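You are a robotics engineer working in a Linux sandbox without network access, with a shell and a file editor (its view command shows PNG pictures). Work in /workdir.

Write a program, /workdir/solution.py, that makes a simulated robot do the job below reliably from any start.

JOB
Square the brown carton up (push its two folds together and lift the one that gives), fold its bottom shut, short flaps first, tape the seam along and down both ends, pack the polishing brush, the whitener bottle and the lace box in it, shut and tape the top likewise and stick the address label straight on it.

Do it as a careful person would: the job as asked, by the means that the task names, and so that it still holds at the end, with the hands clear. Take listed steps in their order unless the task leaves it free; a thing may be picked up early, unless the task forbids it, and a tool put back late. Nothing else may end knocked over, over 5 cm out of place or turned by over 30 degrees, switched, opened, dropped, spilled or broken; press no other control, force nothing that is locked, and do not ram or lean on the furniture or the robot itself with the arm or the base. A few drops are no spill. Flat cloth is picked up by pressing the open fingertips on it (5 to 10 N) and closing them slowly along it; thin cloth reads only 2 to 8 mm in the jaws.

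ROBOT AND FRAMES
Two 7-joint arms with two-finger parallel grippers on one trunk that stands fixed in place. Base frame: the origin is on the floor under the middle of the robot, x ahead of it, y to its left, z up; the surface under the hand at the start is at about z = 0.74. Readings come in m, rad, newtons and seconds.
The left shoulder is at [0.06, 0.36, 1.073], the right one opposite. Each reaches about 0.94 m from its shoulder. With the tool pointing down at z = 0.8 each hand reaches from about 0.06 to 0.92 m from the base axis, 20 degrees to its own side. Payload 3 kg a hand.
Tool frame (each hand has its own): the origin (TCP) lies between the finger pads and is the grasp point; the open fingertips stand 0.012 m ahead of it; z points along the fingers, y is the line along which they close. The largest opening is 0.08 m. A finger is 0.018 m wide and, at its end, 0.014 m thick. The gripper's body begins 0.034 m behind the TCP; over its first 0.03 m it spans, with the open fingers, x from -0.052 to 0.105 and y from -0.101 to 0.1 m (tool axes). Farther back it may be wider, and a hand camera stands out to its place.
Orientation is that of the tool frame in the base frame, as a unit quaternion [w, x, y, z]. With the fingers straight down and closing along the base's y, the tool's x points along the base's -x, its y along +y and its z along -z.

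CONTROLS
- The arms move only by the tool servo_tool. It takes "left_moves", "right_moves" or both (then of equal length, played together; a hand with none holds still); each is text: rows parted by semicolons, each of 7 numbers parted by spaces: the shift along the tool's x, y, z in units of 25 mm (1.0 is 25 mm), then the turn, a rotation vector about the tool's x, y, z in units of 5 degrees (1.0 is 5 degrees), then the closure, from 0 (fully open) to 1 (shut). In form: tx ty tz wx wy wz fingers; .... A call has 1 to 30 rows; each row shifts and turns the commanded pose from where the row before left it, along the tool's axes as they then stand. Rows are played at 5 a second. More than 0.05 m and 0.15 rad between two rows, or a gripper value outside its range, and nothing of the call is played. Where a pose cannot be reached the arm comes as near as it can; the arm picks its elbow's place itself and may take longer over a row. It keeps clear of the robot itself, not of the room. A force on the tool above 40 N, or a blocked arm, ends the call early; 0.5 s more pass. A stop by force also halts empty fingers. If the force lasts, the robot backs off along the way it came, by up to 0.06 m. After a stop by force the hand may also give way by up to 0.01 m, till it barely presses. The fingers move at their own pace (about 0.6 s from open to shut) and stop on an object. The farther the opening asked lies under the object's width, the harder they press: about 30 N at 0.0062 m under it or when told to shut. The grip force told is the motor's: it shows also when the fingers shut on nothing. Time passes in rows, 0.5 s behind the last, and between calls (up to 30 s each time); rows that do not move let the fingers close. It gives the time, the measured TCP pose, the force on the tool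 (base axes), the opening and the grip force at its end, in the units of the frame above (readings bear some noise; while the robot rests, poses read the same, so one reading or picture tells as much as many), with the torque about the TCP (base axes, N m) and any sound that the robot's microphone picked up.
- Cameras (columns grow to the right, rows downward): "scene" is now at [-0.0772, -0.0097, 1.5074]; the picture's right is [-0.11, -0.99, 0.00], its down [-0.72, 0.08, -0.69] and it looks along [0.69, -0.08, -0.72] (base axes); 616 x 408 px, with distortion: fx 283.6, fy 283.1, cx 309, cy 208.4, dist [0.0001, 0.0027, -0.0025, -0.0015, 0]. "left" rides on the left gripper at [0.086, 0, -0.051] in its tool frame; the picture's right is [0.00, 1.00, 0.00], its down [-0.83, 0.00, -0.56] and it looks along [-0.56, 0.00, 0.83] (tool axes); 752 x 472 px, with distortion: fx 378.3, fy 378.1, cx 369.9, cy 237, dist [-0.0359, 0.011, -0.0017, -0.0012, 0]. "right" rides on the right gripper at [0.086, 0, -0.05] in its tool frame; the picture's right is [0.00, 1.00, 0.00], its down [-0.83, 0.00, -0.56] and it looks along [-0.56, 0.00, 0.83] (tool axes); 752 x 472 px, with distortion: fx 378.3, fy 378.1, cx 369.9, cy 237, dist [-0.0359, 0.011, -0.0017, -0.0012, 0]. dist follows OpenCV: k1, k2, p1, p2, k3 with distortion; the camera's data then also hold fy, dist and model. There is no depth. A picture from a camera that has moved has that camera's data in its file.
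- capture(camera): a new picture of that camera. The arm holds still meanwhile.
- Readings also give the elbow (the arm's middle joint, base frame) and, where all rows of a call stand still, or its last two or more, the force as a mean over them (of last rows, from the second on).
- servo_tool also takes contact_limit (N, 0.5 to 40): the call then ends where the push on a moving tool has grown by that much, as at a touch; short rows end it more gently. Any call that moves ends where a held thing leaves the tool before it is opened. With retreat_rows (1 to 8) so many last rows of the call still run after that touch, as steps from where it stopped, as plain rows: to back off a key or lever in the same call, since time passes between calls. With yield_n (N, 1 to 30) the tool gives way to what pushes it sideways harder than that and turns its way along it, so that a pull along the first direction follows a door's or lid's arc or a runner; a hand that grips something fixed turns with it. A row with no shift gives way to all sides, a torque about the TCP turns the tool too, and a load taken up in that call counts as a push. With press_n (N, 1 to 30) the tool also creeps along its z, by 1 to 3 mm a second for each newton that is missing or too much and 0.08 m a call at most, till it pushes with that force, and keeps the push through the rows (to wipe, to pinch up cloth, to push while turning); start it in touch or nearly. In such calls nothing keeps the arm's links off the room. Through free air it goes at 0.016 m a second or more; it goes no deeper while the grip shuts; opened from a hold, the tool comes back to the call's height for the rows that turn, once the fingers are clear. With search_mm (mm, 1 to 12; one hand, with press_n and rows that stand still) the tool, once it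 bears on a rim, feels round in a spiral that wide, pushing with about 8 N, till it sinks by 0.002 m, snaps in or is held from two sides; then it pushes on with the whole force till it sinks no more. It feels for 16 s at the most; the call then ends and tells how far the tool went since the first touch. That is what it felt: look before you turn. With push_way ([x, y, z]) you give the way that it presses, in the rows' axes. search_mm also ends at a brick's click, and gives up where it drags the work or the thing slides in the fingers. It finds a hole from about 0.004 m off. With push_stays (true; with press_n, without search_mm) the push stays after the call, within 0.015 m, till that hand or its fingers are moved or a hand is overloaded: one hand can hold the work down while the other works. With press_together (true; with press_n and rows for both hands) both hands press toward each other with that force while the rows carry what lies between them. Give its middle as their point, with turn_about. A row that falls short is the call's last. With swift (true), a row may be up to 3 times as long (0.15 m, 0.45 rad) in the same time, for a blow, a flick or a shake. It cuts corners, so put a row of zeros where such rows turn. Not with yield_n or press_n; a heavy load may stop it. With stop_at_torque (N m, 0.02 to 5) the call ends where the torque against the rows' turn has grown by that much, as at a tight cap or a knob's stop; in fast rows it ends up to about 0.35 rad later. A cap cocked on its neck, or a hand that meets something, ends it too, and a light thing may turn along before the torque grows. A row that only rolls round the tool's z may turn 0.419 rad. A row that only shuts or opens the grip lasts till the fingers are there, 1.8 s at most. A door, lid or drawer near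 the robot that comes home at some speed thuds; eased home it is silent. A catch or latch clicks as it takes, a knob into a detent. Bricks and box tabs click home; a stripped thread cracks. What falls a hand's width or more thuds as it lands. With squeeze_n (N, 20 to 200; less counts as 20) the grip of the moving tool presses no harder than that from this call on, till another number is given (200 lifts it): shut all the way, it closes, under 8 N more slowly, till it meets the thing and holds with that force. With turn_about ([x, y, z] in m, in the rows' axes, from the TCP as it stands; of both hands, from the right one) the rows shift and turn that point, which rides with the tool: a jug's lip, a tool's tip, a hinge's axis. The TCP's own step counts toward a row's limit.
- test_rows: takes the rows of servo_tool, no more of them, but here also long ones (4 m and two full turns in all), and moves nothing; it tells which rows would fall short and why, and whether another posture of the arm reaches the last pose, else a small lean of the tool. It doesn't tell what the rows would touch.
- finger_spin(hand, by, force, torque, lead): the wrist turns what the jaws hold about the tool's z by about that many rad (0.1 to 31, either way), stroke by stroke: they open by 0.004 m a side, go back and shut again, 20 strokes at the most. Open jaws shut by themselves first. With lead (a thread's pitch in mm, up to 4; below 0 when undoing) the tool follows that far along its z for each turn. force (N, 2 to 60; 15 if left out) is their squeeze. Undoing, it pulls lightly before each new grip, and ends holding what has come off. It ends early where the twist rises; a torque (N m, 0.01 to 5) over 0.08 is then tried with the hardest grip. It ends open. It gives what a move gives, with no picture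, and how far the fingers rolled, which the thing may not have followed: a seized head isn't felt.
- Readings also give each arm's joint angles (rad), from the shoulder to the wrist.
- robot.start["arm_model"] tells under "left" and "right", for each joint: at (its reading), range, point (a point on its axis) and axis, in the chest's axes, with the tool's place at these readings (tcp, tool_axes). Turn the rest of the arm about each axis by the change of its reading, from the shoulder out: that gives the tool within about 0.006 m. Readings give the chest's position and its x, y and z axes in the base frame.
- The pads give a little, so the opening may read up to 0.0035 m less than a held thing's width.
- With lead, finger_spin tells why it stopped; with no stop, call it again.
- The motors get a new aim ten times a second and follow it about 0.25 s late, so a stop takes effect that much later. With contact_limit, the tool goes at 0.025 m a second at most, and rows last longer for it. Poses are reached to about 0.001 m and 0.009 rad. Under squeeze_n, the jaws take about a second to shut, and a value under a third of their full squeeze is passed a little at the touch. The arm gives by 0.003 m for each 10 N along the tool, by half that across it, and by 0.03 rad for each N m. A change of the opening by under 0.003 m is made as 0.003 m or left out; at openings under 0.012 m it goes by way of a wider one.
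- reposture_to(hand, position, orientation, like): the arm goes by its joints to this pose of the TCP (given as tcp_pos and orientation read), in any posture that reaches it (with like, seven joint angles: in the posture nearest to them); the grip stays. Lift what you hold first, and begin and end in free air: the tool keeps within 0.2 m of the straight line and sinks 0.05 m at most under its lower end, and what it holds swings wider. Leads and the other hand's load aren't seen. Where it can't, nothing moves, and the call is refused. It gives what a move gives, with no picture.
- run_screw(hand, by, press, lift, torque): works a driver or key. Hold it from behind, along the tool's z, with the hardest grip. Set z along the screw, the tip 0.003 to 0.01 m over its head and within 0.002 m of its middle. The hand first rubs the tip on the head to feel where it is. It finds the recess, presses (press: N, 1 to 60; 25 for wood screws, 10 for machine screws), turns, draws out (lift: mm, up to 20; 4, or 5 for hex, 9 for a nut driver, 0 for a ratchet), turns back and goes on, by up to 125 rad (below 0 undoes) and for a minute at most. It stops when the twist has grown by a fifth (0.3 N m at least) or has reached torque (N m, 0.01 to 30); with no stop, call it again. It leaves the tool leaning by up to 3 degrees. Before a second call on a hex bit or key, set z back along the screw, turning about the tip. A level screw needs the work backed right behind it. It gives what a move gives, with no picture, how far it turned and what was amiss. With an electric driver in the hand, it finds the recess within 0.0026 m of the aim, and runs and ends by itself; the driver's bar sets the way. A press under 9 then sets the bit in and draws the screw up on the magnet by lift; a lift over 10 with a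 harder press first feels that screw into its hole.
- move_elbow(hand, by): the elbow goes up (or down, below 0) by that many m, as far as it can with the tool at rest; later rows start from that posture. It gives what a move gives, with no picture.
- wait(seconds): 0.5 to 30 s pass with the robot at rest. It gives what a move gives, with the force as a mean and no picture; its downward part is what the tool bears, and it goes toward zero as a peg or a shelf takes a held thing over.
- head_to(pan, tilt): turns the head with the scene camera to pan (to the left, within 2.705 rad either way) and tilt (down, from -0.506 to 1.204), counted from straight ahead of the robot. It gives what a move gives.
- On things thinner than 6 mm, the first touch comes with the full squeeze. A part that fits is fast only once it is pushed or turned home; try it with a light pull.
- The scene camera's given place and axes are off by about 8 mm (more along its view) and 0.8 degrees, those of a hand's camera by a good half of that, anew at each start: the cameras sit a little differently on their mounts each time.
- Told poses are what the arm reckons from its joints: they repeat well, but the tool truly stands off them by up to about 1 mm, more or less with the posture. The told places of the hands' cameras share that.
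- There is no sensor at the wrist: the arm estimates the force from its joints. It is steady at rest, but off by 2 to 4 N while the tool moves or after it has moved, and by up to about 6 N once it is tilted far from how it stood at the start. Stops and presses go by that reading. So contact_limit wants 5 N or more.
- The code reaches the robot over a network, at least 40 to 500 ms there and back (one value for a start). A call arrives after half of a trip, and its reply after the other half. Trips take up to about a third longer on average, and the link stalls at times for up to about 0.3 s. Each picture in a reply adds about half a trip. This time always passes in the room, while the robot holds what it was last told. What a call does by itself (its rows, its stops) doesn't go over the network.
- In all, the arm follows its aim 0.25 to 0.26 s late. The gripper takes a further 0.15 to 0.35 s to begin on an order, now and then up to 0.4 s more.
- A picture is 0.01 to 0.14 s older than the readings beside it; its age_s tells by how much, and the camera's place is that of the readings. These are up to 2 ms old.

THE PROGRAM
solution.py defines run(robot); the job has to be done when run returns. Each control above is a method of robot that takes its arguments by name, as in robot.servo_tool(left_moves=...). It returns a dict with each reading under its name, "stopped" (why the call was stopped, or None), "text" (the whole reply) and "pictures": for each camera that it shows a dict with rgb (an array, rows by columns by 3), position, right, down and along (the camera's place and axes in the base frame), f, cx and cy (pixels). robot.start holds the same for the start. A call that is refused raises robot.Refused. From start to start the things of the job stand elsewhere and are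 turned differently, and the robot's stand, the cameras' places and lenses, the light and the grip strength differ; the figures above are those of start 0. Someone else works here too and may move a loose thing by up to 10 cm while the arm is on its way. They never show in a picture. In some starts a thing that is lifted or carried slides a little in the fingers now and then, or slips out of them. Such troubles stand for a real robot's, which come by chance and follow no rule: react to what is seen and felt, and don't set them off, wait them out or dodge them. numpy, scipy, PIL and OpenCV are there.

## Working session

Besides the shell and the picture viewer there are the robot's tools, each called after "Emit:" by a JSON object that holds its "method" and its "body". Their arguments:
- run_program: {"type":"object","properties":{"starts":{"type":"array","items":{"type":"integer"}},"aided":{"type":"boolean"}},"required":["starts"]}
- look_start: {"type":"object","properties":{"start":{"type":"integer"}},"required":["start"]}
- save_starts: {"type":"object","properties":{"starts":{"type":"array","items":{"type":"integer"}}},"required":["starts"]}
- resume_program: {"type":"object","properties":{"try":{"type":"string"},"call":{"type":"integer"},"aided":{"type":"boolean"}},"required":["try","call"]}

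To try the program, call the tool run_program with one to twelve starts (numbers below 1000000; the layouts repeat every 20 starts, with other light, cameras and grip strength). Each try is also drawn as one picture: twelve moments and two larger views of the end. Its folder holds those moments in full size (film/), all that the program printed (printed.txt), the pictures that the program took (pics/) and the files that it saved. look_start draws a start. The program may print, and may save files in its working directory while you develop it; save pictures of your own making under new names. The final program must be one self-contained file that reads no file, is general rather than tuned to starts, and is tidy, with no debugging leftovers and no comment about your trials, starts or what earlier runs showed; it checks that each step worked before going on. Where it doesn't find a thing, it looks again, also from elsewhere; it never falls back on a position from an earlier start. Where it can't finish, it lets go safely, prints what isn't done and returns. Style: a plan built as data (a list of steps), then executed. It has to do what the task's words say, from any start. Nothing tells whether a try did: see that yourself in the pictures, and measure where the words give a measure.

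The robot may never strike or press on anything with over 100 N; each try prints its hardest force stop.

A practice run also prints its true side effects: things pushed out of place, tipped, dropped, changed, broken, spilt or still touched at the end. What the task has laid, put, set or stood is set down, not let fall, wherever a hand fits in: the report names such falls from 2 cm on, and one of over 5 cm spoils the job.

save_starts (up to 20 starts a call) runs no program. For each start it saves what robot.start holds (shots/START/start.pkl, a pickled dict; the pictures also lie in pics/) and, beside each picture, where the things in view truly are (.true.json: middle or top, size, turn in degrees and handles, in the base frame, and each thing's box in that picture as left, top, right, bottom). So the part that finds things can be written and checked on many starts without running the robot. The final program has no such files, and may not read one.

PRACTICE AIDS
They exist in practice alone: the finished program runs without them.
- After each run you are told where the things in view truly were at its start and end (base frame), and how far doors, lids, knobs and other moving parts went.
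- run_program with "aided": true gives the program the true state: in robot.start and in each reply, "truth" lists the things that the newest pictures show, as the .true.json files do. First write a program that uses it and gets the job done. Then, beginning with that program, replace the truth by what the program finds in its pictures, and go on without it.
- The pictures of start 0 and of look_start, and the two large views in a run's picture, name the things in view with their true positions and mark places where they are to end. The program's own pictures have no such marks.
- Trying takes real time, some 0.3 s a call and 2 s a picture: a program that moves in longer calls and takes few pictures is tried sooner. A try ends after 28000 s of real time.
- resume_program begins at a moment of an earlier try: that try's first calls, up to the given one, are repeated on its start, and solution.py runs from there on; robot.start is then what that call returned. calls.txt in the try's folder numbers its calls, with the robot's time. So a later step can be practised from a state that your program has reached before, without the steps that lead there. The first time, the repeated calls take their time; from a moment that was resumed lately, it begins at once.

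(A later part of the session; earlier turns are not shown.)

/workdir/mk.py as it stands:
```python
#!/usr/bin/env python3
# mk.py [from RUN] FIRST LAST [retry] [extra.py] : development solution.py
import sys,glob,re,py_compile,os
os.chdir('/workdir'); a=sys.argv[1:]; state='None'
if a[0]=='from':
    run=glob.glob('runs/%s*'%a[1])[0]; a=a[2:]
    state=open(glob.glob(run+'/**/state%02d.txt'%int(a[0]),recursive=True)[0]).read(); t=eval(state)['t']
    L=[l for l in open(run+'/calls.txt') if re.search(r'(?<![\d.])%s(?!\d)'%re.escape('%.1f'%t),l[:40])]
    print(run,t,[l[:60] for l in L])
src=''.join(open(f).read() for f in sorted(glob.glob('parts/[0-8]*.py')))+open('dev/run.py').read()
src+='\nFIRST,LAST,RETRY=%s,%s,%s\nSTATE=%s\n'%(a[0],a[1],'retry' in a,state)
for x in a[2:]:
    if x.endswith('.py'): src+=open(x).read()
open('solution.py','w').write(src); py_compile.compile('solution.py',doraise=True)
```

Emit:
{"method": "run_program", "body": {"starts": [21,27,32,36], "aided": true}}

```text
start 21: the program ran to its end; ended at 868 s after 379 calls; force stops 0; side effects: wj gun is still touched; picture: runs/066_start21/film.png
truly, at the start (base frame, m): brown carton middle [0.48, -0.065, 0.742], turned -90.0 degrees; polishing brush middle [0.415, 0.125, 0.759], turned 0.0 degrees; brown carton inside top [0.435, -0.065, 0.828], turned -90.0 degrees; whitener bottle middle [0.387, 0.207, 0.775], turned 10.0 degrees; lace box middle [0.353, 0.321, 0.755], turned 67.0 degrees; address label middle [0.59, 0.18, 0.815], turned -90.0 degrees; brown carton back top flap middle [0.574, -0.235, 0.752], turned to 0.0 degrees (shut 90.0, open 0.0); brown carton back wall middle [0.48, -0.235, 0.752], turned to 178.0 degrees (shut 90.0, open 0.0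); label feeder middle [0.616, 0.18, 0.777], turned -90.0 degrees; brown carton front top flap middle [0.574, -0.065, 0.742], turned to 0.0 degrees (shut 90.0, open 0.0); brown carton left top flap middle [0.57, -0.03, 0.749], turned to 0.0 degrees (shut 90.0, open 0.0); brown carton left wall middle [0.48, -0.03, 0.749], turned to 2.0 degrees (shut 90.0, open 0.0); brown carton back bottom flap middle [0.386, -0.235, 0.752], turned to 0.0 degrees (shut 90.0, open 0.0); steel rod middle [0.505, 0.452, 0.762], turned 0.0 degrees; brown carton front bottom flap middle [0.386, -0.065, 0.742], turned to 0.0 degrees (shut 90.0, open 0.0); brown carton left bottom flap middle [0.39, -0.03, 0.749], turned to 0.0 degrees (shut 90.0, open 0.0)
truly, at the end (base frame, m): brown carton middle [0.439, -0.157, 0.792], turned 27.0 degrees; whitener bottle middle [0.517, -0.266, 0.779], turned 147.0 degrees; address label middle [0.59, 0.18, 0.815], turned -90.0 degrees; red tape gun middle [0.674, -0.133, 1.029], turned 26.0 degrees; brown carton front top flap middle [0.454, -0.186, 0.871], turned to 49.8 degrees (shut 90.0, open 0.0); brown carton back top flap middle [0.508, -0.278, 0.87], turned to 51.3 degrees (shut 90.0, open 0.0); brown carton left wall middle [0.373, -0.288, 0.792], turned to 87.9 degrees (shut 90.0, open 0.0); brown carton right top flap middle [0.552, -0.198, 0.837], turned to 93.0 degrees (shut 90.0, open 0.0); leaflet middle [0.849, -0.15, 0.873], turned -90.0 degrees; label feeder middle [0.616, 0.18, 0.777], turned -90.0 degrees
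truly, parts that move: brown carton back top flap turns from 90 (shut) to 0 (open) degrees: 0 at the start, -1.5 to 90.4 on the way, 51.3 at the end; brown carton back wall turns from 90 (shut) to 0 (open) degrees: 178 at the start, 45.7 to 178 on the way, 92.1 at the end; brown carton front top flap turns from 90 (shut) to 0 (open) degrees: 0 at the start, -1.5 to 90.4 on the way, 49.8 at the end; brown carton left top flap turns from 90 (shut) to 0 (open) degrees: 0 at the start, -1.3 to 152.8 on the way, 92.4 at the end; brown carton left wall turns from 90 (shut) to 0 (open) degrees: 2 at the start, 2 to 134.3 on the way, 87.9 at the end; brown carton back bottom flap turns from 90 (shut) to 0 (open) degrees: 0 at the start, -4.9 to 90.4 on the way, 90.2 at the end; brown carton front bottom flap turns from 90 (shut) to 0 (open) degrees: 0 at the start, -0.3 to 90.4 on the way, 90.2 at the end; brown carton left bottom flap turns from 90 (shut) to 0 (open) degrees: 0 at the start, -0.1 to 153.9 on the way, 89.9 at the end
FAILED 5 pack t=459 Trouble('stopped in row 29 (right hand): the arm was blocked (forearm on something outside); the commanded pose is now the measured one') ['pack:1959', 'play:394', 'follow:381']
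Trouble while trying to pack the lace box: stopped in row 29 (right hand): the arm was blocked (forearm on something outside); the commanded pose is now the measured one
FAILED 5 pack t=547 Trouble('stopped in row 29 (right hand): the arm was blocked (forearm on something outside); the commanded pose is now the measured one') ['pack:1959', 'play:394', 'follow:381']
Trouble while trying to pack the lace box: stopped in row 29 (right hand): the arm was blocked (forearm on something outside); the commanded pose is now the measured one
FAILED 5 pack t=598 Trouble('the right hand missed the lace box') ['pack:1957', 'take:1790']
Trouble while trying to pack the lace box: the right hand missed the lace box
FAILED 9 tape_seam t=862 Trouble('the left hand does not rest on shut flaps') ['tape_seam:1829', 'press_down:1816']
Trouble while trying to tape the top: the left hand does not rest on shut flaps
Trouble while letting go: left hand out of reach, approached as far as the arm can: row 3 (row 3: the arm would meet the other arm; short by 0.004 m and 0.0 rad)
FAILED 9 make_room t=868 KeyError('tape gun') ['make_room:1759', 'shutting_merit:1722', 'tape_plan:1703', 'pickings:1426']
KeyError('tape gun') ['shutting_merit:1722', 'tape_plan:1703', 'pickings:1426']
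GAVE UP at 9 tape the top

start 27: the program ran to its end; ended at 168 s after 105 calls; force stops 1, the hardest at 79 N; side effects: none; picture: runs/066_start27/film.png
truly, at the start (base frame, m): polishing brush middle [0.479, 0.145, 0.759], turned 65.0 degrees; brown carton inside top [0.364, -0.123, 0.828], turned -68.0 degrees; whitener bottle middle [0.589, -0.015, 0.775], turned -87.0 degrees; lace box middle [0.353, 0.158, 0.755], turned 115.0 degrees; address label middle [0.619, 0.15, 0.815], turned -65.0 degrees; label feeder middle [0.642, 0.161, 0.777], turned -65.0 degrees; leaflet middle [0.837, -0.228, 0.873], turned -92.0 degrees; brown carton back top flap middle [0.557, -0.227, 0.752], turned to 0.0 degrees (shut 90.0, open 0.0); steel rod middle [0.505, 0.402, 0.762], turned 0.0 degrees; brown carton left top flap middle [0.475, -0.039, 0.749], turned to 0.0 degrees (shut 90.0, open 0.0); brown carton back wall middle [0.47, -0.263, 0.752], turned to 178.0 degrees (shut 90.0, open 0.0); brown carton front top flap middle [0.492, -0.07, 0.742], turned to 0.0 degrees (shut 90.0, open 0.0); steel rod middle [0.505, 0.436, 0.762], turned 0.0 degrees; steel rod middle [0.505, 0.47, 0.762], turned 0.0 degrees; brown carton left wall middle [0.392, -0.074, 0.749], turned to 2.0 degrees (shut 90.0, open 0.0); brown carton back bottom flap middle [0.384, -0.299, 0.752], turned to 0.0 degrees (shut 90.0, open 0.0)
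truly, at the end (base frame, m): brown carton middle [0.408, -0.116, 0.742], turned -66.0 degrees; polishing brush middle [0.479, 0.145, 0.759], turned 65.0 degrees; brown carton inside top [0.368, -0.134, 0.828], turned -66.0 degrees; whitener bottle middle [0.589, -0.015, 0.775], turned -87.0 degrees; lace box middle [0.353, 0.158, 0.755], turned 115.0 degrees; address label middle [0.619, 0.15, 0.815], turned -65.0 degrees; brown carton back bottom flap middle [0.388, -0.3, 0.804], turned to -0.0 degrees (shut 90.0, open 0.0); brown carton back wall middle [0.473, -0.262, 0.804], turned to 160.0 degrees (shut 90.0, open 0.0); brown carton right bottom flap middle [0.408, -0.336, 0.771], turned to 0.0 degrees (shut 90.0, open 0.0); steel rod middle [0.505, 0.402, 0.762], turned 0.0 degrees; steel rod middle [0.505, 0.436, 0.762], turned 0.0 degrees
truly, parts that move: brown carton back top flap turns from 90 (shut) to 0 (open) degrees: 0 at the start, 0 to 0 on the way, 0 at the end; brown carton left top flap turns from 90 (shut) to 0 (open) degrees: 0 at the start, 0 to 0.1 on the way, 0.1 at the end; brown carton back wall turns from 90 (shut) to 0 (open) degrees: 178 at the start, 91.6 to 178 on the way, 160 at the end; brown carton front top flap turns from 90 (shut) to 0 (open) degrees: 0 at the start, 0 to 0 on the way, 0 at the end; brown carton left wall turns from 90 (shut) to 0 (open) degrees: 2 at the start, 2 to 88.4 on the way, 20 at the end; brown carton back bottom flap turns from 90 (shut) to 0 (open) degrees: 0 at the start, 0 to 0 on the way, -0 at the end; brown carton left bottom flap turns from 90 (shut) to 0 (open) degrees: 0 at the start, 0 to 0 on the way, 0 at the end; brown carton front bottom flap turns from 90 (shut) to 0 (open) degrees: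 0 at the start, 0 to 0 on the way, 0 at the end
FAILED 1 open_carton t=66 Trouble('stopped in row 6 (left hand): the force on the tool passed its limit at 79 N (the readings are from after the stop); the commanded pose is now the measured one') ['open_carton:1593', 'play:394', 'follow:381']
Trouble while trying to square the carton up: stopped in row 6 (left hand): the force on the tool passed its limit at 79 N (the readings are from after the stop); the commanded pose is now the measured one
FAILED 1 stand_up t=129 Trouble('the arms found no free way') ['stand_up:1603', 'begin:1441', 'take_up:1436', 'take_up:546']
Trouble while trying to square the carton up: the arms found no free way
FAILED 1 stand_up t=145 Trouble('the arms found no free way') ['stand_up:1603', 'begin:1441', 'take_up:1436', 'take_up:546']
Trouble while trying to square the carton up: the arms found no free way
FAILED 1 stand_up t=161 Trouble('the arms found no free way') ['stand_up:1603', 'begin:1441', 'take_up:1436', 'take_up:546']
Trouble while trying to square the carton up: the arms found no free way
GAVE UP at 1 square the carton up

start 32: the program ran to its end; ended at 209 s after 87 calls; force stops 0; side effects: none; picture: runs/066_start32/film.png
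truly, at the start (base frame, m): polishing brush middle [0.328, 0.044, 0.759], turned -21.0 degrees; brown carton inside top [0.349, -0.159, 0.828], turned -100.0 degrees; whitener bottle middle [0.373, 0.263, 0.775], turned 172.0 degrees; lace box middle [0.471, 0.04, 0.755], turned 126.0 degrees; address label middle [0.513, 0.19, 0.815], turned -96.0 degrees; label feeder middle [0.539, 0.188, 0.777], turned -96.0 degrees; leaflet middle [0.759, -0.168, 0.873], turned -107.0 degrees; brown carton front top flap middle [0.485, -0.183, 0.742], turned to 0.0 degrees (shut 90.0, open 0.0); brown carton back top flap middle [0.457, -0.35, 0.752], turned to 0.0 degrees (shut 90.0, open 0.0); brown carton left top flap middle [0.487, -0.147, 0.749], turned to 0.0 degrees (shut 90.0, open 0.0); steel rod middle [0.455, 0.402, 0.762], turned 0.0 degrees; steel rod middle [0.455, 0.436, 0.762], turned 0.0 degrees; brown carton back wall middle [0.364, -0.334, 0.752], turned to 178.0 degrees (shut 90.0, open 0.0); brown carton left wall middle [0.398, -0.132, 0.749], turned to 2.0 degrees (shut 90.0, open 0.0); red tape gun middle [0.522, -0.553, 0.769], turned 8.0 degrees; steel rod middle [0.455, 0.47, 0.762], turned 0.0 degrees
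truly, at the end (base frame, m): brown carton middle [0.393, -0.167, 0.742], turned -100.0 degrees; polishing brush middle [0.328, 0.044, 0.759], turned -21.0 degrees; brown carton inside top [0.349, -0.159, 0.828], turned -100.0 degrees; whitener bottle middle [0.373, 0.263, 0.775], turned 172.0 degrees; lace box middle [0.471, 0.04, 0.755], turned 126.0 degrees; address label middle [0.513, 0.19, 0.815], turned -96.0 degrees; steel rod middle [0.455, 0.402, 0.762], turned 0.0 degrees; steel rod middle [0.455, 0.436, 0.762], turned 0.0 degrees; steel rod middle [0.455, 0.47, 0.762], turned 0.0 degrees
truly, parts that move: brown carton front top flap turns from 90 (shut) to 0 (open) degrees: 0 at the start, 0 to 0 on the way, 0 at the end; brown carton back top flap turns from 90 (shut) to 0 (open) degrees: 0 at the start, 0 to 0 on the way, 0 at the end; brown carton left top flap turns from 90 (shut) to 0 (open) degrees: 0 at the start, 0 to 0 on the way, 0 at the end; brown carton back wall turns from 90 (shut) to 0 (open) degrees: 178 at the start, 178 to 178 on the way, 178 at the end; brown carton left wall turns from 90 (shut) to 0 (open) degrees: 2 at the start, 2 to 2 on the way, 2 at the end; brown carton left bottom flap turns from 90 (shut) to 0 (open) degrees: 0 at the start, 0 to 0 on the way, 0 at the end; brown carton front bottom flap turns from 90 (shut) to 0 (open) degrees: 0 at the start, 0 to 0 on the way, 0 at the end; brown carton right top flap turns from 90 (shut) to 0 (open) degrees: -0 at the start, -0 to -0 on the way, -0 at the end
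FAILED 1 slide_clear t=72 Trouble('the arms found no free way') ['slide_clear:1574', 'begin:1441', 'take_up:1436', 'take_up:546']
Trouble while trying to square the carton up: the arms found no free way
FAILED 1 slide_clear t=114 Trouble('the arms found no free way') ['slide_clear:1574', 'begin:1441', 'take_up:1436', 'take_up:546']
Trouble while trying to square the carton up: the arms found no free way
FAILED 1 slide_clear t=158 Trouble('the arms found no free way') ['slide_clear:1574', 'begin:1441', 'take_up:1436', 'take_up:546']
Trouble while trying to square the carton up: the arms found no free way
FAILED 1 slide_clear t=200 Trouble('the arms found no free way') ['slide_clear:1574', 'begin:1441', 'take_up:1436', 'take_up:546']
Trouble while trying to square the carton up: the arms found no free way
GAVE UP at 1 square the carton up

start 36: the program ran to its end; ended at 408 s after 149 calls; force stops 1, the hardest at 48 N; side effects: wj gun is still touched; picture: runs/066_start36/film.png
truly, at the start (base frame, m): brown carton middle [0.414, -0.125, 0.742], turned -81.0 degrees; polishing brush middle [0.338, 0.08, 0.759], turned 86.0 degrees; brown carton inside top [0.37, -0.132, 0.828], turned -81.0 degrees; whitener bottle middle [0.464, 0.089, 0.775], turned -81.0 degrees; lace box middle [0.334, 0.254, 0.755], turned 17.0 degrees; address label middle [0.603, 0.123, 0.815], turned -121.0 degrees; label feeder middle [0.625, 0.11, 0.777], turned -121.0 degrees; steel rod middle [0.455, 0.402, 0.762], turned 0.0 degrees; steel rod middle [0.455, 0.436, 0.762], turned 0.0 degrees; brown carton back top flap middle [0.533, -0.278, 0.752], turned to 0.0 degrees (shut 90.0, open 0.0); brown carton back wall middle [0.441, -0.293, 0.752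], turned to 178.0 degrees (shut 90.0, open 0.0); steel rod middle [0.455, 0.47, 0.762], turned 0.0 degrees; brown carton front top flap middle [0.507, -0.111, 0.742], turned to 0.0 degrees (shut 90.0, open 0.0); brown carton left top flap middle [0.498, -0.076, 0.749], turned to 0.0 degrees (shut 90.0, open 0.0); brown carton left wall middle [0.409, -0.09, 0.749], turned to 2.0 degrees (shut 90.0, open 0.0); brown carton back bottom flap middle [0.348, -0.307, 0.752], turned to 0.0 degrees (shut 90.0, open 0.0)
truly, at the end (base frame, m): brown carton middle [0.358, -0.201, 0.876], turned -9.0 degrees; polishing brush middle [0.338, 0.08, 0.759], turned 86.0 degrees; brown carton inside top [0.372, -0.115, 0.921], turned -9.0 degrees; whitener bottle middle [0.464, 0.089, 0.775], turned -81.0 degrees; lace box middle [0.334, 0.254, 0.755], turned 17.0 degrees; address label middle [0.603, 0.123, 0.815], turned -121.0 degrees; red tape gun middle [0.148, 0.17, 1.12], turned 86.0 degrees; brown carton back bottom flap middle [0.387, -0.064, 0.954], turned to 51.2 degrees (shut 90.0, open 0.0); brown carton left bottom flap middle [0.297, -0.105, 0.921], turned to 93.4 degrees (shut 90.0, open 0.0); brown carton left wall middle [0.255, -0.096, 0.876], turned to 87.7 degrees (shut 90.0, open 0.0); brown carton back wall middle [0.392, -0.031, 0.876], turned to 92.3 degrees (shut 90.0, open 0.0); brown carton front bottom flap middle [0.364, -0.168, 0.954], turned to 51.2 degrees (shut 90.0, open 0.0); steel rod middle [0.455, 0.402, 0.762], turned 0.0 degrees; steel rod middle [0.455, 0.436, 0.762], turned 0.0 degrees; brown carton left top flap middle [0.254, -0.096, 0.787], turned to -1.4 degrees (shut 90.0, open 0.0); steel rod middle [0.455, 0.47, 0.762], turned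 0.0 degrees
truly, parts that move: brown carton back top flap turns from 90 (shut) to 0 (open) degrees: 0 at the start, 0 to 3.3 on the way, 1.7 at the end; brown carton back wall turns from 90 (shut) to 0 (open) degrees: 178 at the start, 45.5 to 178 on the way, 92.3 at the end; brown carton front top flap turns from 90 (shut) to 0 (open) degrees: 0 at the start, 0 to 2.8 on the way, 1.9 at the end; brown carton left top flap turns from 90 (shut) to 0 (open) degrees: 0 at the start, -1.5 to 0 on the way, -1.4 at the end; brown carton left wall turns from 90 (shut) to 0 (open) degrees: 2 at the start, 2 to 134.5 on the way, 87.7 at the end; brown carton back bottom flap turns from 90 (shut) to 0 (open) degrees: 0 at the start, -5.6 to 88.2 on the way, 51.2 at the end; brown carton left bottom flap turns from 90 (shut) to 0 (open) degrees: 0 at the start, -0.1 to 154 on the way, 93.4 at the end; brown carton front bottom flap turns from 90 (shut) to 0 (open) degrees: 0 at the start, 0 to 88.2 on the way, 51.2 at the end
FAILED 3 tape_seam t=394 Trouble('stopped in row 14 (left hand): the force on the tool passed its limit at 48 N (the readings are from after the stop); the commanded pose is now the measured one') ['tape_seam:1829', 'press_down:1814', 'move:397', 'follow:381']
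Trouble while trying to tape the bottom: stopped in row 14 (left hand): the force on the tool passed its limit at 48 N (the readings are from after the stop); the commanded pose is now the measured one
Trouble while letting go: stopped (left hand): the arm was blocked; the commanded pose is now the measured one
FAILED 3 make_room t=407 KeyError('tape gun') ['make_room:1759', 'shutting_merit:1722', 'tape_plan:1703', 'pickings:1426']
KeyError('tape gun') ['shutting_merit:1722', 'tape_plan:1703', 'pickings:1426']
GAVE UP at 3 tape the bottom
```

```bash
cd /workdir
for s in 21 27 32 36; do echo == $s; grep "^#=\|^FAILED\|seen\|REFUSED" runs/066_start$s/log.txt | cut -c1-200; done
```

```text
== 21
#= 0 survey t=32 real 29 cpu 8 lying 0.4787 -0.1464 yaw -89.5 sh 2.0 fl [-0.  0.  0. -0.] | [0.48, -0.065, 0.742] -90.0/0 
#= 1 slide_clear t=32 real 0 cpu 0 lying 0.4787 -0.1464 yaw -89.5 sh 2.0 fl [-0.  0.  0. -0.] | [0.48, -0.065, 0.742] -90.0/0 
#= 1 open_carton t=67 real 34 cpu 2 lying 0.4785 -0.1431 yaw -89.8 sh 24.7 fl [-0.  0.  0. -0.] | [0.48, -0.067, 0.742] -89.0/0 
#= 1 stand_up t=95 real 26 cpu 3 bottom up 0.4366 -0.1458 yaw -89.7 sh 34.3 fl [ 4.  4. -3. -1.] | [0.384, -0.079, 0.876] -90.0/90 
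#= 1 true_up t=123 real 35 cpu 3 bottom up 0.4383 -0.1471 yaw -90.2 sh 87.5 fl [ 5.  1. -3. -1.] | [0.351, -0.146, 0.876] -89.0/90 
#= 2 make_room t=158 real 38 cpu 7 bottom up 0.5193 -0.1583 yaw -149.0 sh 88.5 fl [ 3.  5. -1. -0.] | [0.474, -0.084, 0.876] -149.0/90 
#= 2 fold_short_flaps t=203 real 36 cpu 2 bottom up 0.5179 -0.1574 yaw -149.4 sh 87.4 fl [  3. 104.  -2. 101.] | [0.478, -0.082, 0.876] -149.0/90 RBF=105 LBF=105
#= 2 fold_long_flaps t=232 real 27 cpu 2 bottom up 0.5197 -0.1592 yaw -149.9 sh 87.6 fl [46. 93. 51. 93.] | [0.478, -0.084, 0.876] -149.0/90 BBF=50 RBF=97 FBF=45 LBF=97
#= 3 make_room t=232 real 1 cpu 1 bottom up 0.5197 -0.1592 yaw -149.9 sh 87.6 fl [46. 93. 51. 93.] | [0.478, -0.084, 0.876] -149.0/90 BBF=50 RBF=97 FBF=45 LBF=97
tape gun seen [0.003 0.002 0.119] 0.9623628535715939 0.7842193961640542
#= 3 tape_seam t=354 real 140 cpu 6 bottom up 0.5172 -0.1608 yaw -150.0 sh 90.0 fl [87. 89. 90. 89.] | [0.478, -0.086, 0.876] -149.0/90 LBF=93 LW=88 FBF=90 BBF=90 RBF=94
#= 4 make_room t=354 real 0 cpu 0 bottom up 0.5172 -0.1608 yaw -150.0 sh 90.0 fl [87. 89. 90. 89.] | [0.478, -0.086, 0.876] -149.0/90 LBF=93 LW=88 FBF=90 BBF=90 RBF=94
#= 4 turn_over t=397 real 43 cpu 2 upright 0.5135 -0.1609 yaw -150.0 sh 90.0 fl [ 2. -1.  1. -1.] | [0.47, -0.088, 0.792] 30.0/90 LW=88
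#= 5 make_room t=426 real 33 cpu 12 upright 0.4553 -0.2374 yaw -151.7 sh 90.0 fl [ 2. -0.  1. -0.] | [0.414, -0.163, 0.792] 28.0/90 LW=88
lace box seen [ -0.001  -0.    179.984] 0.9660943975028254 1.010118104849174
FAILED 5 pack t=459 Trouble('stopped in row 29 (right hand): the arm was blocked (forearm on something outside); the commanded pose is now the measured one') ['pack:1959', 'play:394', 'follow:381']
#= 5 pack t=459 real 33 cpu 1 upright 0.4553 -0.2374 yaw -151.7 sh 90.0 fl [ 2. -0.  1. -0.] | [0.413, -0.162, 0.792] 28.0/90 FBF=90 BBF=90 LBF=90 LW=88
#= 5 make_room t=513 real 28 cpu 10 upright 0.4852 -0.2373 yaw -152.0 sh 90.1 fl [ 1. -1.  1. -0.] | [0.444, -0.163, 0.792] 28.0/90 LW=88
lace box seen [ -0.001   0.001 179.9  ] 0.9684022901587988 1.0106524625395763
FAILED 5 pack t=547 Trouble('stopped in row 29 (right hand): the arm was blocked (forearm on something outside); the commanded pose is now the measured one') ['pack:1959', 'play:394', 'follow:381']
#= 5 pack t=547 real 33 cpu 2 upright 0.4852 -0.2373 yaw -152.0 sh 90.1 fl [ 1. -1.  1. -0.] | [0.442, -0.159, 0.792] 27.0/90 FBF=90 BBF=90 LBF=90 LW=88
#= 5 make_room t=578 real 1 cpu 1 upright 0.4816 -0.2329 yaw -152.9 sh 90.1 fl [ 1. -1.  1. -0.] | [0.442, -0.158, 0.792] 27.0/90 LW=88
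lace box seen [ -0.001   0.001 179.753] 0.9658304498269896 1.011750878434089
FAILED 5 pack t=598 Trouble('the right hand missed the lace box') ['pack:1957', 'take:1790']
#= 5 pack t=598 real 14 cpu 1 upright 0.4816 -0.2329 yaw -152.9 sh 90.1 fl [ 1. -1.  1. -0.] | [0.442, -0.158, 0.792] 27.0/90 
#= 5 make_room t=612 real 1 cpu 1 upright 0.4815 -0.2331 yaw -152.9 sh 90.1 fl [ 1. -0.  1.  0.] | [0.442, -0.158, 0.792] 27.0/90 LW=88
lace box seen [ 0.001  0.002 -0.08 ] 0.9467235532217482 1.0140061067371622
#= 5 pack t=660 real 47 cpu 3 upright 0.4801 -0.2305 yaw -153.1 sh 90.1 fl [ 1. -0.  1. -0.] | [0.44, -0.156, 0.792] 27.0/90 LW=88
#= 6 make_room t=660 real 1 cpu 1 upright 0.4801 -0.2305 yaw -153.1 sh 90.1 fl [ 1. -0.  1. -0.] | [0.44, -0.156, 0.792] 27.0/90 LW=88
polishing brush seen [ 0.002 -0.002 -0.247] 0.9814924866287461 1.0148769848881725
#= 6 pack t=704 real 40 cpu 2 upright 0.4807 -0.2312 yaw -152.9 sh 90.1 fl [ 0.  2. -1.  0.] | [0.44, -0.156, 0.792] 27.0/90 LW=88
#= 7 make_room t=704 real 1 cpu 1 upright 0.4807 -0.2312 yaw -152.9 sh 90.1 fl [ 0.  2. -1.  0.] | [0.44, -0.156, 0.792] 27.0/90 LW=88
whitener bottle seen [  0.001  -0.002 -79.487] 0.9081700066064744 1.0235038713287585
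#= 7 pack t=752 real 44 cpu 2 upright 0.4799 -0.2305 yaw -152.9 sh 90.2 fl [ 1.  3. -2. -0.] | [0.441, -0.156, 0.792] 27.0/90 LW=88
#= 8 make_room t=752 real 1 cpu 1 upright 0.4799 -0.2305 yaw -152.9 sh 90.2 fl [ 1.  3. -2. -0.] | [0.441, -0.156, 0.792] 27.0/90 LW=88
#= 8 fold_short_flaps t=798 real 41 cpu 2 upright 0.4798 -0.2305 yaw -153.0 sh 90.2 fl [ 1. 94. -1. 94.] | [0.44, -0.156, 0.792] 27.0/90 LTF=92 LW=88 RTF=93
#= 8 fold_long_flaps t=830 real 32 cpu 2 upright 0.4801 -0.2305 yaw -153.5 sh 90.2 fl [47. 90. 49. 91.] | [0.44, -0.156, 0.792] 27.0/90 BTF=48 LTF=92 FTF=43 LW=88 RTF=93
#= 9 make_room t=830 real 0 cpu 0 upright 0.4801 -0.2305 yaw -153.5 sh 90.2 fl [47. 90. 49. 91.] | [0.44, -0.156, 0.792] 27.0/90 BTF=48 LTF=92 FTF=43 LW=88 RTF=93
tape gun seen [ 0.004  0.002 -0.043] 0.9603251581913076 0.7944923234411079
FAILED 9 tape_seam t=862 Trouble('the left hand does not rest on shut flaps') ['tape_seam:1829', 'press_down:1816']
#= 9 tape_seam t=862 real 38 cpu 2 upright 0.4801 -0.2305 yaw -153.5 sh 90.2 fl [47. 90. 49. 91.] | [0.439, -0.157, 0.792] 27.0/90 LW=88 FTF=90 BTF=90 BBF=90
FAILED 9 make_room t=868 KeyError('tape gun') ['make_room:1759', 'shutting_merit:1722', 'tape_plan:1703', 'pickings:1426']
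#= 9 make_room t=868 real 1 cpu 0 upright 0.4801 -0.2305 yaw -153.5 sh 90.2 fl [47. 90. 49. 91.] | [0.439, -0.157, 0.792] 27.0/90 FTF=50 BTF=51 LW=88 RTF=93 BBF=90
== 27
#= 0 survey t=36 real 36 cpu 10 lying 0.4368 -0.1841 yaw -66.7 sh 2.0 fl [ 0.  0. -0.  0.] | [0.405, -0.106, 0.742] -68.0/0 
#= 1 slide_clear t=36 real 1 cpu 0 lying 0.4368 -0.1841 yaw -66.7 sh 2.0 fl [ 0.  0. -0.  0.] | [0.405, -0.106, 0.742] -68.0/0 
FAILED 1 open_carton t=66 Trouble('stopped in row 6 (left hand): the force on the tool passed its limit at 79 N (the readings are from after the stop); the commanded pose is now the measured one') ['o
#= 1 open_carton t=66 real 28 cpu 1 lying 0.4356 -0.1813 yaw -66.7 sh 22.0 fl [ 0.  0. -0.  0.] | [0.407, -0.113, 0.742] -66.0/0 LW=27
#= 1 slide_clear t=89 real 1 cpu 1 lying 0.4382 -0.1899 yaw -66.1 sh 6.6 fl [ 0.  0. -0.  0.] | [0.407, -0.112, 0.742] -66.0/0 
#= 1 open_carton t=120 real 31 cpu 2 lying 0.4396 -0.1885 yaw -65.5 sh 20.8 fl [0. 0. 0. 0.] | [0.408, -0.116, 0.742] -66.0/0 
REFUSED reposture_to {'hand': 'left', 'position': array([ 0.293, -0.259,  0.915]), 'orientation': array([-0.146,  0.716, -0.565,  0.383]), 'like': array([ 0.499,  0.695,  0.954,  1.967, -1.725,  1.122
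REFUSED reposture_to {'hand': 'left', 'position': array([ 0.293, -0.259,  0.915]), 'orientation': array([-0.146,  0.716, -0.565,  0.383]), 'like': array([ 0.499,  0.695,  0.954,  1.967, -1.725,  1.122
REFUSED reposture_to {'hand': 'left', 'position': array([ 0.293, -0.259,  0.915]), 'orientation': array([-0.146,  0.716, -0.565,  0.383]), 'like': array([ 0.499,  0.695,  0.954,  1.967, -1.725,  1.122
REFUSED reposture_to {'hand': 'left', 'position': array([ 0.293, -0.259,  0.915]), 'orientation': array([-0.146,  0.716, -0.565,  0.383]), 'like': array([ 0.499,  0.695,  0.954,  1.967, -1.725,  1.122
REFUSED reposture_to {'hand': 'left', 'position': array([ 0.293, -0.259,  0.915]), 'orientation': array([-0.146,  0.716, -0.565,  0.383]), 'like': array([ 0.499,  0.695,  0.954,  1.967, -1.725,  1.122
REFUSED reposture_to {'hand': 'left', 'position': array([ 0.293, -0.259,  0.915]), 'orientation': array([-0.146,  0.716, -0.565,  0.383]), 'like': array([ 0.499,  0.695,  0.954,  1.967, -1.725,  1.122
REFUSED reposture_to {'hand': 'left', 'position': array([ 0.293, -0.259,  0.915]), 'orientation': array([-0.146,  0.716, -0.565,  0.383]), 'like': array([ 0.499,  0.695,  0.954,  1.967, -1.725,  1.122
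REFUSED reposture_to {'hand': 'left', 'position': array([ 0.319, -0.239,  0.914]), 'orientation': array([-0.164,  0.748, -0.521,  0.378]), 'like': array([ 0.517,  0.641,  0.884,  1.976, -1.656,  1.118
FAILED 1 stand_up t=129 Trouble('the arms found no free way') ['stand_up:1603', 'begin:1441', 'take_up:1436', 'take_up:546']
#= 1 stand_up t=129 real 6 cpu 1 lying 0.4396 -0.1885 yaw -65.5 sh 20.8 fl [0. 0. 0. 0.] | [0.408, -0.116, 0.742] -66.0/0 LW=20
#= 1 slide_clear t=136 real 0 cpu 0 lying 0.4397 -0.1885 yaw -65.6 sh 20.9 fl [0. 0. 0. 0.] | [0.408, -0.116, 0.742] -66.0/0 
#= 1 open_carton t=136 real 0 cpu 0 lying 0.4397 -0.1885 yaw -65.6 sh 20.9 fl [0. 0. 0. 0.] | [0.408, -0.116, 0.742] -66.0/0 
REFUSED reposture_to {'hand': 'left', 'position': array([ 0.293, -0.259,  0.916]), 'orientation': array([-0.146,  0.715, -0.566,  0.383]), 'like': array([ 0.574,  0.634,  0.856,  1.966, -1.674,  1.056
REFUSED reposture_to {'hand': 'left', 'position': array([ 0.293, -0.259,  0.916]), 'orientation': array([-0.146,  0.715, -0.566,  0.383]), 'like': array([ 0.574,  0.634,  0.856,  1.966, -1.674,  1.056
REFUSED reposture_to {'hand': 'left', 'position': array([ 0.293, -0.259,  0.916]), 'orientation': array([-0.146,  0.715, -0.566,  0.383]), 'like': array([ 0.574,  0.634,  0.856,  1.966, -1.674,  1.056
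REFUSED reposture_to {'hand': 'left', 'position': array([ 0.293, -0.259,  0.916]), 'orientation': array([-0.146,  0.715, -0.566,  0.383]), 'like': array([ 0.574,  0.634,  0.856,  1.966, -1.674,  1.056
REFUSED reposture_to {'hand': 'left', 'position': array([ 0.293, -0.259,  0.916]), 'orientation': array([-0.146,  0.715, -0.566,  0.383]), 'like': array([ 0.574,  0.634,  0.856,  1.966, -1.674,  1.056
REFUSED reposture_to {'hand': 'left', 'position': array([ 0.293, -0.259,  0.916]), 'orientation': array([-0.146,  0.715, -0.566,  0.383]), 'like': array([ 0.574,  0.634,  0.856,  1.966, -1.674,  1.056
REFUSED reposture_to {'hand': 'left', 'position': array([ 0.293, -0.259,  0.916]), 'orientation': array([-0.146,  0.715, -0.566,  0.383]), 'like': array([ 0.574,  0.634,  0.856,  1.966, -1.674,  1.056
REFUSED reposture_to {'hand': 'left', 'position': array([ 0.293, -0.259,  0.916]), 'orientation': array([-0.146,  0.715, -0.566,  0.383]), 'like': array([ 0.574,  0.634,  0.856,  1.966, -1.674,  1.056
FAILED 1 stand_up t=145 Trouble('the arms found no free way') ['stand_up:1603', 'begin:1441', 'take_up:1436', 'take_up:546']
#= 1 stand_up t=145 real 7 cpu 1 lying 0.4397 -0.1885 yaw -65.6 sh 20.9 fl [0. 0. 0. 0.] | [0.408, -0.116, 0.742] -66.0/0 LW=20
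#= 1 slide_clear t=152 real 0 cpu 0 lying 0.4397 -0.1886 yaw -65.5 sh 20.8 fl [0. 0. 0. 0.] | [0.408, -0.116, 0.742] -66.0/0 
#= 1 open_carton t=152 real 0 cpu 0 lying 0.4397 -0.1886 yaw -65.5 sh 20.8 fl [0. 0. 0. 0.] | [0.408, -0.116, 0.742] -66.0/0 
REFUSED reposture_to {'hand': 'left', 'position': array([ 0.293, -0.259,  0.915]), 'orientation': array([-0.146,  0.716, -0.565,  0.383]), 'like': array([ 0.541,  0.66 ,  0.899,  1.965, -1.696,  1.085
REFUSED reposture_to {'hand': 'left', 'position': array([ 0.293, -0.259,  0.915]), 'orientation': array([-0.146,  0.716, -0.565,  0.383]), 'like': array([ 0.541,  0.66 ,  0.899,  1.965, -1.696,  1.085
REFUSED reposture_to {'hand': 'left', 'position': array([ 0.293, -0.259,  0.915]), 'orientation': array([-0.146,  0.716, -0.565,  0.383]), 'like': array([ 0.541,  0.66 ,  0.899,  1.965, -1.696,  1.085
REFUSED reposture_to {'hand': 'left', 'position': array([ 0.293, -0.259,  0.915]), 'orientation': array([-0.146,  0.716, -0.565,  0.383]), 'like': array([ 0.541,  0.66 ,  0.899,  1.965, -1.696,  1.085
REFUSED reposture_to {'hand': 'left', 'position': array([ 0.293, -0.259,  0.915]), 'orientation': array([-0.146,  0.716, -0.565,  0.383]), 'like': array([ 0.541,  0.66 ,  0.899,  1.965, -1.696,  1.085
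REFUSED reposture_to {'hand': 'left', 'position': array([ 0.293, -0.259,  0.915]), 'orientation': array([-0.146,  0.716, -0.565,  0.383]), 'like': array([ 0.541,  0.66 ,  0.899,  1.965, -1.696,  1.085
REFUSED reposture_to {'hand': 'left', 'position': array([ 0.293, -0.259,  0.915]), 'orientation': array([-0.146,  0.716, -0.565,  0.383]), 'like': array([ 0.541,  0.66 ,  0.899,  1.965, -1.696,  1.085
REFUSED reposture_to {'hand': 'left', 'position': array([ 0.293, -0.259,  0.915]), 'orientation': array([-0.146,  0.716, -0.565,  0.383]), 'like': array([ 0.541,  0.66 ,  0.899,  1.965, -1.696,  1.085
FAILED 1 stand_up t=161 Trouble('the arms found no free way') ['stand_up:1603', 'begin:1441', 'take_up:1436', 'take_up:546']
#= 1 stand_up t=161 real 7 cpu 1 lying 0.4397 -0.1886 yaw -65.5 sh 20.8 fl [0. 0. 0. 0.] | [0.408, -0.116, 0.742] -66.0/0 LW=20
== 32
#= 0 survey t=36 real 39 cpu 10 lying 0.3753 -0.2476 yaw -100.6 sh 2.0 fl [-0. -0.  0. -0.] | [0.393, -0.167, 0.742] -100.0/0 
REFUSED reposture_to {'hand': 'right', 'position': array([ 0.358, -0.341,  0.842]), 'orientation': array([-0.   ,  0.092,  0.996, -0.   ]), 'like': array([ 1.23 , -0.75 , -1.536,  2.92 , -1.308,  0.78
REFUSED reposture_to {'hand': 'right', 'position': array([ 0.358, -0.341,  0.842]), 'orientation': array([-0.   ,  0.092,  0.996, -0.   ]), 'like': array([ 1.23 , -0.75 , -1.536,  2.92 , -1.308,  0.78
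REFUSED reposture_to {'hand': 'right', 'position': array([ 0.358, -0.341,  0.842]), 'orientation': array([-0.   ,  0.092,  0.996, -0.   ]), 'like': array([ 1.23 , -0.75 , -1.536,  2.92 , -1.308,  0.78
REFUSED reposture_to {'hand': 'right', 'position': array([ 0.358, -0.341,  0.842]), 'orientation': array([-0.   ,  0.092,  0.996, -0.   ]), 'like': array([ 1.23 , -0.75 , -1.536,  2.92 , -1.308,  0.78
REFUSED reposture_to {'hand': 'right', 'position': array([ 0.358, -0.341,  0.842]), 'orientation': array([-0.   ,  0.092,  0.996, -0.   ]), 'like': array([ 1.23 , -0.75 , -1.536,  2.92 , -1.308,  0.78
REFUSED reposture_to {'hand': 'right', 'position': array([ 0.378, -0.366,  0.863]), 'orientation': array([ 0.009,  0.103,  0.994, -0.016]), 'like': array([ 1.141, -0.747, -1.438,  2.884, -1.231,  0.82
REFUSED reposture_to {'hand': 'right', 'position': array([ 0.358, -0.341,  0.842]), 'orientation': array([-0.   ,  0.092,  0.996, -0.   ]), 'like': array([ 1.23 , -0.75 , -1.536,  2.92 , -1.308,  0.78
REFUSED reposture_to {'hand': 'right', 'position': array([ 0.378, -0.366,  0.863]), 'orientation': array([ 0.009,  0.103,  0.994, -0.016]), 'like': array([ 1.141, -0.747, -1.438,  2.884, -1.231,  0.82
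FAILED 1 slide_clear t=72 Trouble('the arms found no free way') ['slide_clear:1574', 'begin:1441', 'take_up:1436', 'take_up:546']
#= 1 slide_clear t=72 real 56 cpu 39 lying 0.3753 -0.2476 yaw -100.6 sh 2.0 fl [-0. -0.  0. -0.] | [0.393, -0.167, 0.742] -100.0/0 LW=2
REFUSED reposture_to {'hand': 'right', 'position': array([ 0.354, -0.364,  0.842]), 'orientation': array([0.   , 0.955, 0.297, 0.   ]), 'like': array([ 1.132, -0.736, -1.522,  2.935, -1.303,  0.77 , -
REFUSED reposture_to {'hand': 'right', 'position': array([ 0.354, -0.364,  0.842]), 'orientation': array([0.   , 0.955, 0.297, 0.   ]), 'like': array([ 1.132, -0.736, -1.522,  2.935, -1.303,  0.77 , -
REFUSED reposture_to {'hand': 'right', 'position': array([ 0.354, -0.364,  0.842]), 'orientation': array([0.   , 0.955, 0.297, 0.   ]), 'like': array([ 1.132, -0.736, -1.522,  2.935, -1.303,  0.77 , -
REFUSED reposture_to {'hand': 'right', 'position': array([ 0.354, -0.364,  0.842]), 'orientation': array([0.   , 0.955, 0.297, 0.   ]), 'like': array([ 1.132, -0.736, -1.522,  2.935, -1.303,  0.77 , -
REFUSED reposture_to {'hand': 'right', 'position': array([ 0.354, -0.364,  0.842]), 'orientation': array([0.   , 0.955, 0.297, 0.   ]), 'like': array([ 1.132, -0.736, -1.522,  2.935, -1.303,  0.77 , -
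REFUSED reposture_to {'hand': 'right', 'position': array([ 0.372, -0.388,  0.862]), 'orientation': array([0.018, 0.986, 0.169, 0.002]), 'like': array([ 1.041, -0.703, -1.41 ,  2.901, -1.203,  0.788, -
REFUSED reposture_to {'hand': 'right', 'position': array([ 0.354, -0.364,  0.842]), 'orientation': array([0.   , 0.955, 0.297, 0.   ]), 'like': array([ 1.132, -0.736, -1.522,  2.935, -1.303,  0.77 , -
REFUSED reposture_to {'hand': 'right', 'position': array([ 0.372, -0.388,  0.862]), 'orientation': array([0.018, 0.986, 0.169, 0.002]), 'like': array([ 1.041, -0.703, -1.41 ,  2.901, -1.203,  0.788, -
FAILED 1 slide_clear t=114 Trouble('the arms found no free way') ['slide_clear:1574', 'begin:1441', 'take_up:1436', 'take_up:546']
#= 1 slide_clear t=114 real 50 cpu 32 lying 0.3753 -0.2480 yaw -100.5 sh 2.0 fl [-0. -0.  0. -0.] | [0.393, -0.167, 0.742] -100.0/0 LW=2
REFUSED reposture_to {'hand': 'right', 'position': array([ 0.358, -0.341,  0.842]), 'orientation': array([-0.   ,  0.091,  0.996, -0.   ]), 'like': array([ 1.229, -0.742, -1.535,  2.92 , -1.302,  0.77
REFUSED reposture_to {'hand': 'right', 'position': array([ 0.358, -0.341,  0.842]), 'orientation': array([-0.   ,  0.091,  0.996, -0.   ]), 'like': array([ 1.229, -0.742, -1.535,  2.92 , -1.302,  0.77
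REFUSED reposture_to {'hand': 'right', 'position': array([ 0.358, -0.341,  0.842]), 'orientation': array([-0.   ,  0.091,  0.996, -0.   ]), 'like': array([ 1.229, -0.742, -1.535,  2.92 , -1.302,  0.77
REFUSED reposture_to {'hand': 'right', 'position': array([ 0.358, -0.341,  0.842]), 'orientation': array([-0.   ,  0.091,  0.996, -0.   ]), 'like': array([ 1.229, -0.742, -1.535,  2.92 , -1.302,  0.77
REFUSED reposture_to {'hand': 'right', 'position': array([ 0.358, -0.341,  0.842]), 'orientation': array([-0.   ,  0.091,  0.996, -0.   ]), 'like': array([ 1.229, -0.742, -1.535,  2.92 , -1.302,  0.77
REFUSED reposture_to {'hand': 'right', 'position': array([ 0.377, -0.366,  0.863]), 'orientation': array([ 0.009,  0.102,  0.995, -0.016]), 'like': array([ 1.141, -0.741, -1.437,  2.885, -1.228,  0.82
REFUSED reposture_to {'hand': 'right', 'position': array([ 0.358, -0.341,  0.842]), 'orientation': array([-0.   ,  0.091,  0.996, -0.   ]), 'like': array([ 1.229, -0.742, -1.535,  2.92 , -1.302,  0.77
REFUSED reposture_to {'hand': 'right', 'position': array([ 0.377, -0.366,  0.863]), 'orientation': array([ 0.009,  0.102,  0.995, -0.016]), 'like': array([ 1.141, -0.741, -1.437,  2.885, -1.228,  0.82
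FAILED 1 slide_clear t=158 Trouble('the arms found no free way') ['slide_clear:1574', 'begin:1441', 'take_up:1436', 'take_up:546']
#= 1 slide_clear t=158 real 49 cpu 31 lying 0.3754 -0.2480 yaw -100.5 sh 2.0 fl [-0. -0.  0. -0.] | [0.393, -0.167, 0.742] -100.0/0 LW=2
REFUSED reposture_to {'hand': 'right', 'position': array([ 0.354, -0.363,  0.842]), 'orientation': array([0.   , 0.955, 0.297, 0.   ]), 'like': array([-1.999,  0.839,  1.594,  2.928, -1.361,  0.864, -
REFUSED reposture_to {'hand': 'right', 'position': array([ 0.354, -0.363,  0.842]), 'orientation': array([0.   , 0.955, 0.297, 0.   ]), 'like': array([-1.999,  0.839,  1.594,  2.928, -1.361,  0.864, -
REFUSED reposture_to {'hand': 'right', 'position': array([ 0.354, -0.363,  0.842]), 'orientation': array([0.   , 0.955, 0.297, 0.   ]), 'like': array([-1.999,  0.839,  1.594,  2.928, -1.361,  0.864, -
REFUSED reposture_to {'hand': 'right', 'position': array([ 0.367, -0.377,  0.831]), 'orientation': array([ 0.021,  0.976,  0.212, -0.045]), 'like': array([-1.865,  0.735,  1.532,  2.847, -1.269,  0.87
REFUSED reposture_to {'hand': 'right', 'position': array([ 0.354, -0.363,  0.842]), 'orientation': array([0.   , 0.955, 0.297, 0.   ]), 'like': array([-1.999,  0.839,  1.594,  2.928, -1.361,  0.864, -
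REFUSED reposture_to {'hand': 'right', 'position': array([ 0.367, -0.377,  0.831]), 'orientation': array([ 0.021,  0.976,  0.212, -0.045]), 'like': array([-1.865,  0.735,  1.532,  2.847, -1.269,  0.87
REFUSED reposture_to {'hand': 'right', 'position': array([ 0.354, -0.363,  0.842]), 'orientation': array([0.   , 0.955, 0.297, 0.   ]), 'like': array([-1.999,  0.839,  1.594,  2.928, -1.361,  0.864, -
REFUSED reposture_to {'hand': 'right', 'position': array([ 0.367, -0.377,  0.831]), 'orientation': array([ 0.021,  0.976,  0.212, -0.045]), 'like': array([-1.865,  0.735,  1.532,  2.847, -1.269,  0.87
FAILED 1 slide_clear t=200 Trouble('the arms found no free way') ['slide_clear:1574', 'begin:1441', 'take_up:1436', 'take_up:546']
#= 1 slide_clear t=200 real 55 cpu 34 lying 0.3753 -0.2476 yaw -100.4 sh 2.1 fl [-0. -0.  0. -0.] | [0.393, -0.167, 0.742] -100.0/0 LW=2
== 36
#= 0 survey t=38 real 38 cpu 9 lying 0.4261 -0.2060 yaw -80.8 sh 2.0 fl [-0.  0. -0. -0.] | [0.414, -0.125, 0.742] -81.0/0 
#= 1 slide_clear t=95 real 60 cpu 20 lying 0.4271 -0.2353 yaw -30.5 sh 2.0 fl [-0.  0.  0. -0.] | [0.358, -0.193, 0.742] -31.0/0 
#= 1 open_carton t=133 real 34 cpu 2 lying 0.4225 -0.2316 yaw -30.0 sh 23.8 fl [ 0.  0.  0. -0.] | [0.359, -0.192, 0.742] -31.0/0 
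#= 1 stand_up t=159 real 24 cpu 2 bottom up 0.4572 -0.1847 yaw -29.9 sh 33.1 fl [2. 0. 0. 3.] | [0.372, -0.192, 0.876] -30.0/90 LW=33
#= 1 true_up t=203 real 47 cpu 3 bottom up 0.4554 -0.2091 yaw -29.8 sh 90.8 fl [ 0. -2. -0.  6.] | [0.414, -0.285, 0.876] -30.0/90 LW=90
#= 2 make_room t=266 real 108 cpu 65 bottom up 0.3735 -0.1186 yaw -10.1 sh 91.5 fl [ 1. -2. -0.  5.] | [0.361, -0.203, 0.876] -9.0/90 
#= 2 fold_short_flaps t=317 real 39 cpu 2 bottom up 0.3698 -0.1176 yaw -10.1 sh 89.3 fl [ 0. 94.  0. 90.] | [0.356, -0.202, 0.876] -9.0/90 RBF=96 LBF=94
#= 2 fold_long_flaps t=352 real 28 cpu 2 bottom up 0.3736 -0.1156 yaw -9.1 sh 88.4 fl [50. 96. 49. 90.] | [0.357, -0.201, 0.876] -9.0/90 FBF=50 RBF=96 BBF=50 LBF=93
#= 3 make_room t=352 real 1 cpu 1 bottom up 0.3736 -0.1156 yaw -9.1 sh 88.4 fl [50. 96. 49. 90.] | [0.357, -0.201, 0.876] -9.0/90 FBF=50 RBF=96 BBF=50 LBF=93
tape gun seen [-0.     0.     0.152] 0.959014966933519 0.804426139544833
FAILED 3 tape_seam t=394 Trouble('stopped in row 14 (left hand): the force on the tool passed its limit at 48 N (the readings are from after the stop); the commanded pose is now the measured one') ['t
#= 3 tape_seam t=394 real 46 cpu 3 bottom up 0.3736 -0.1156 yaw -9.1 sh 88.4 fl [50. 96. 49. 90.] | [0.359, -0.201, 0.877] -9.0/90 BBF=88 FBF=88 LBF=93 LW=88
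FAILED 3 make_room t=407 KeyError('tape gun') ['make_room:1759', 'shutting_merit:1722', 'tape_plan:1703', 'pickings:1426']
#= 3 make_room t=407 real 1 cpu 0 bottom up 0.3736 -0.1156 yaw -9.1 sh 88.4 fl [50. 96. 49. 90.] | [0.358, -0.201, 0.876] -9.0/90 BBF=51 LBF=93 LW=88 FBF=51
```

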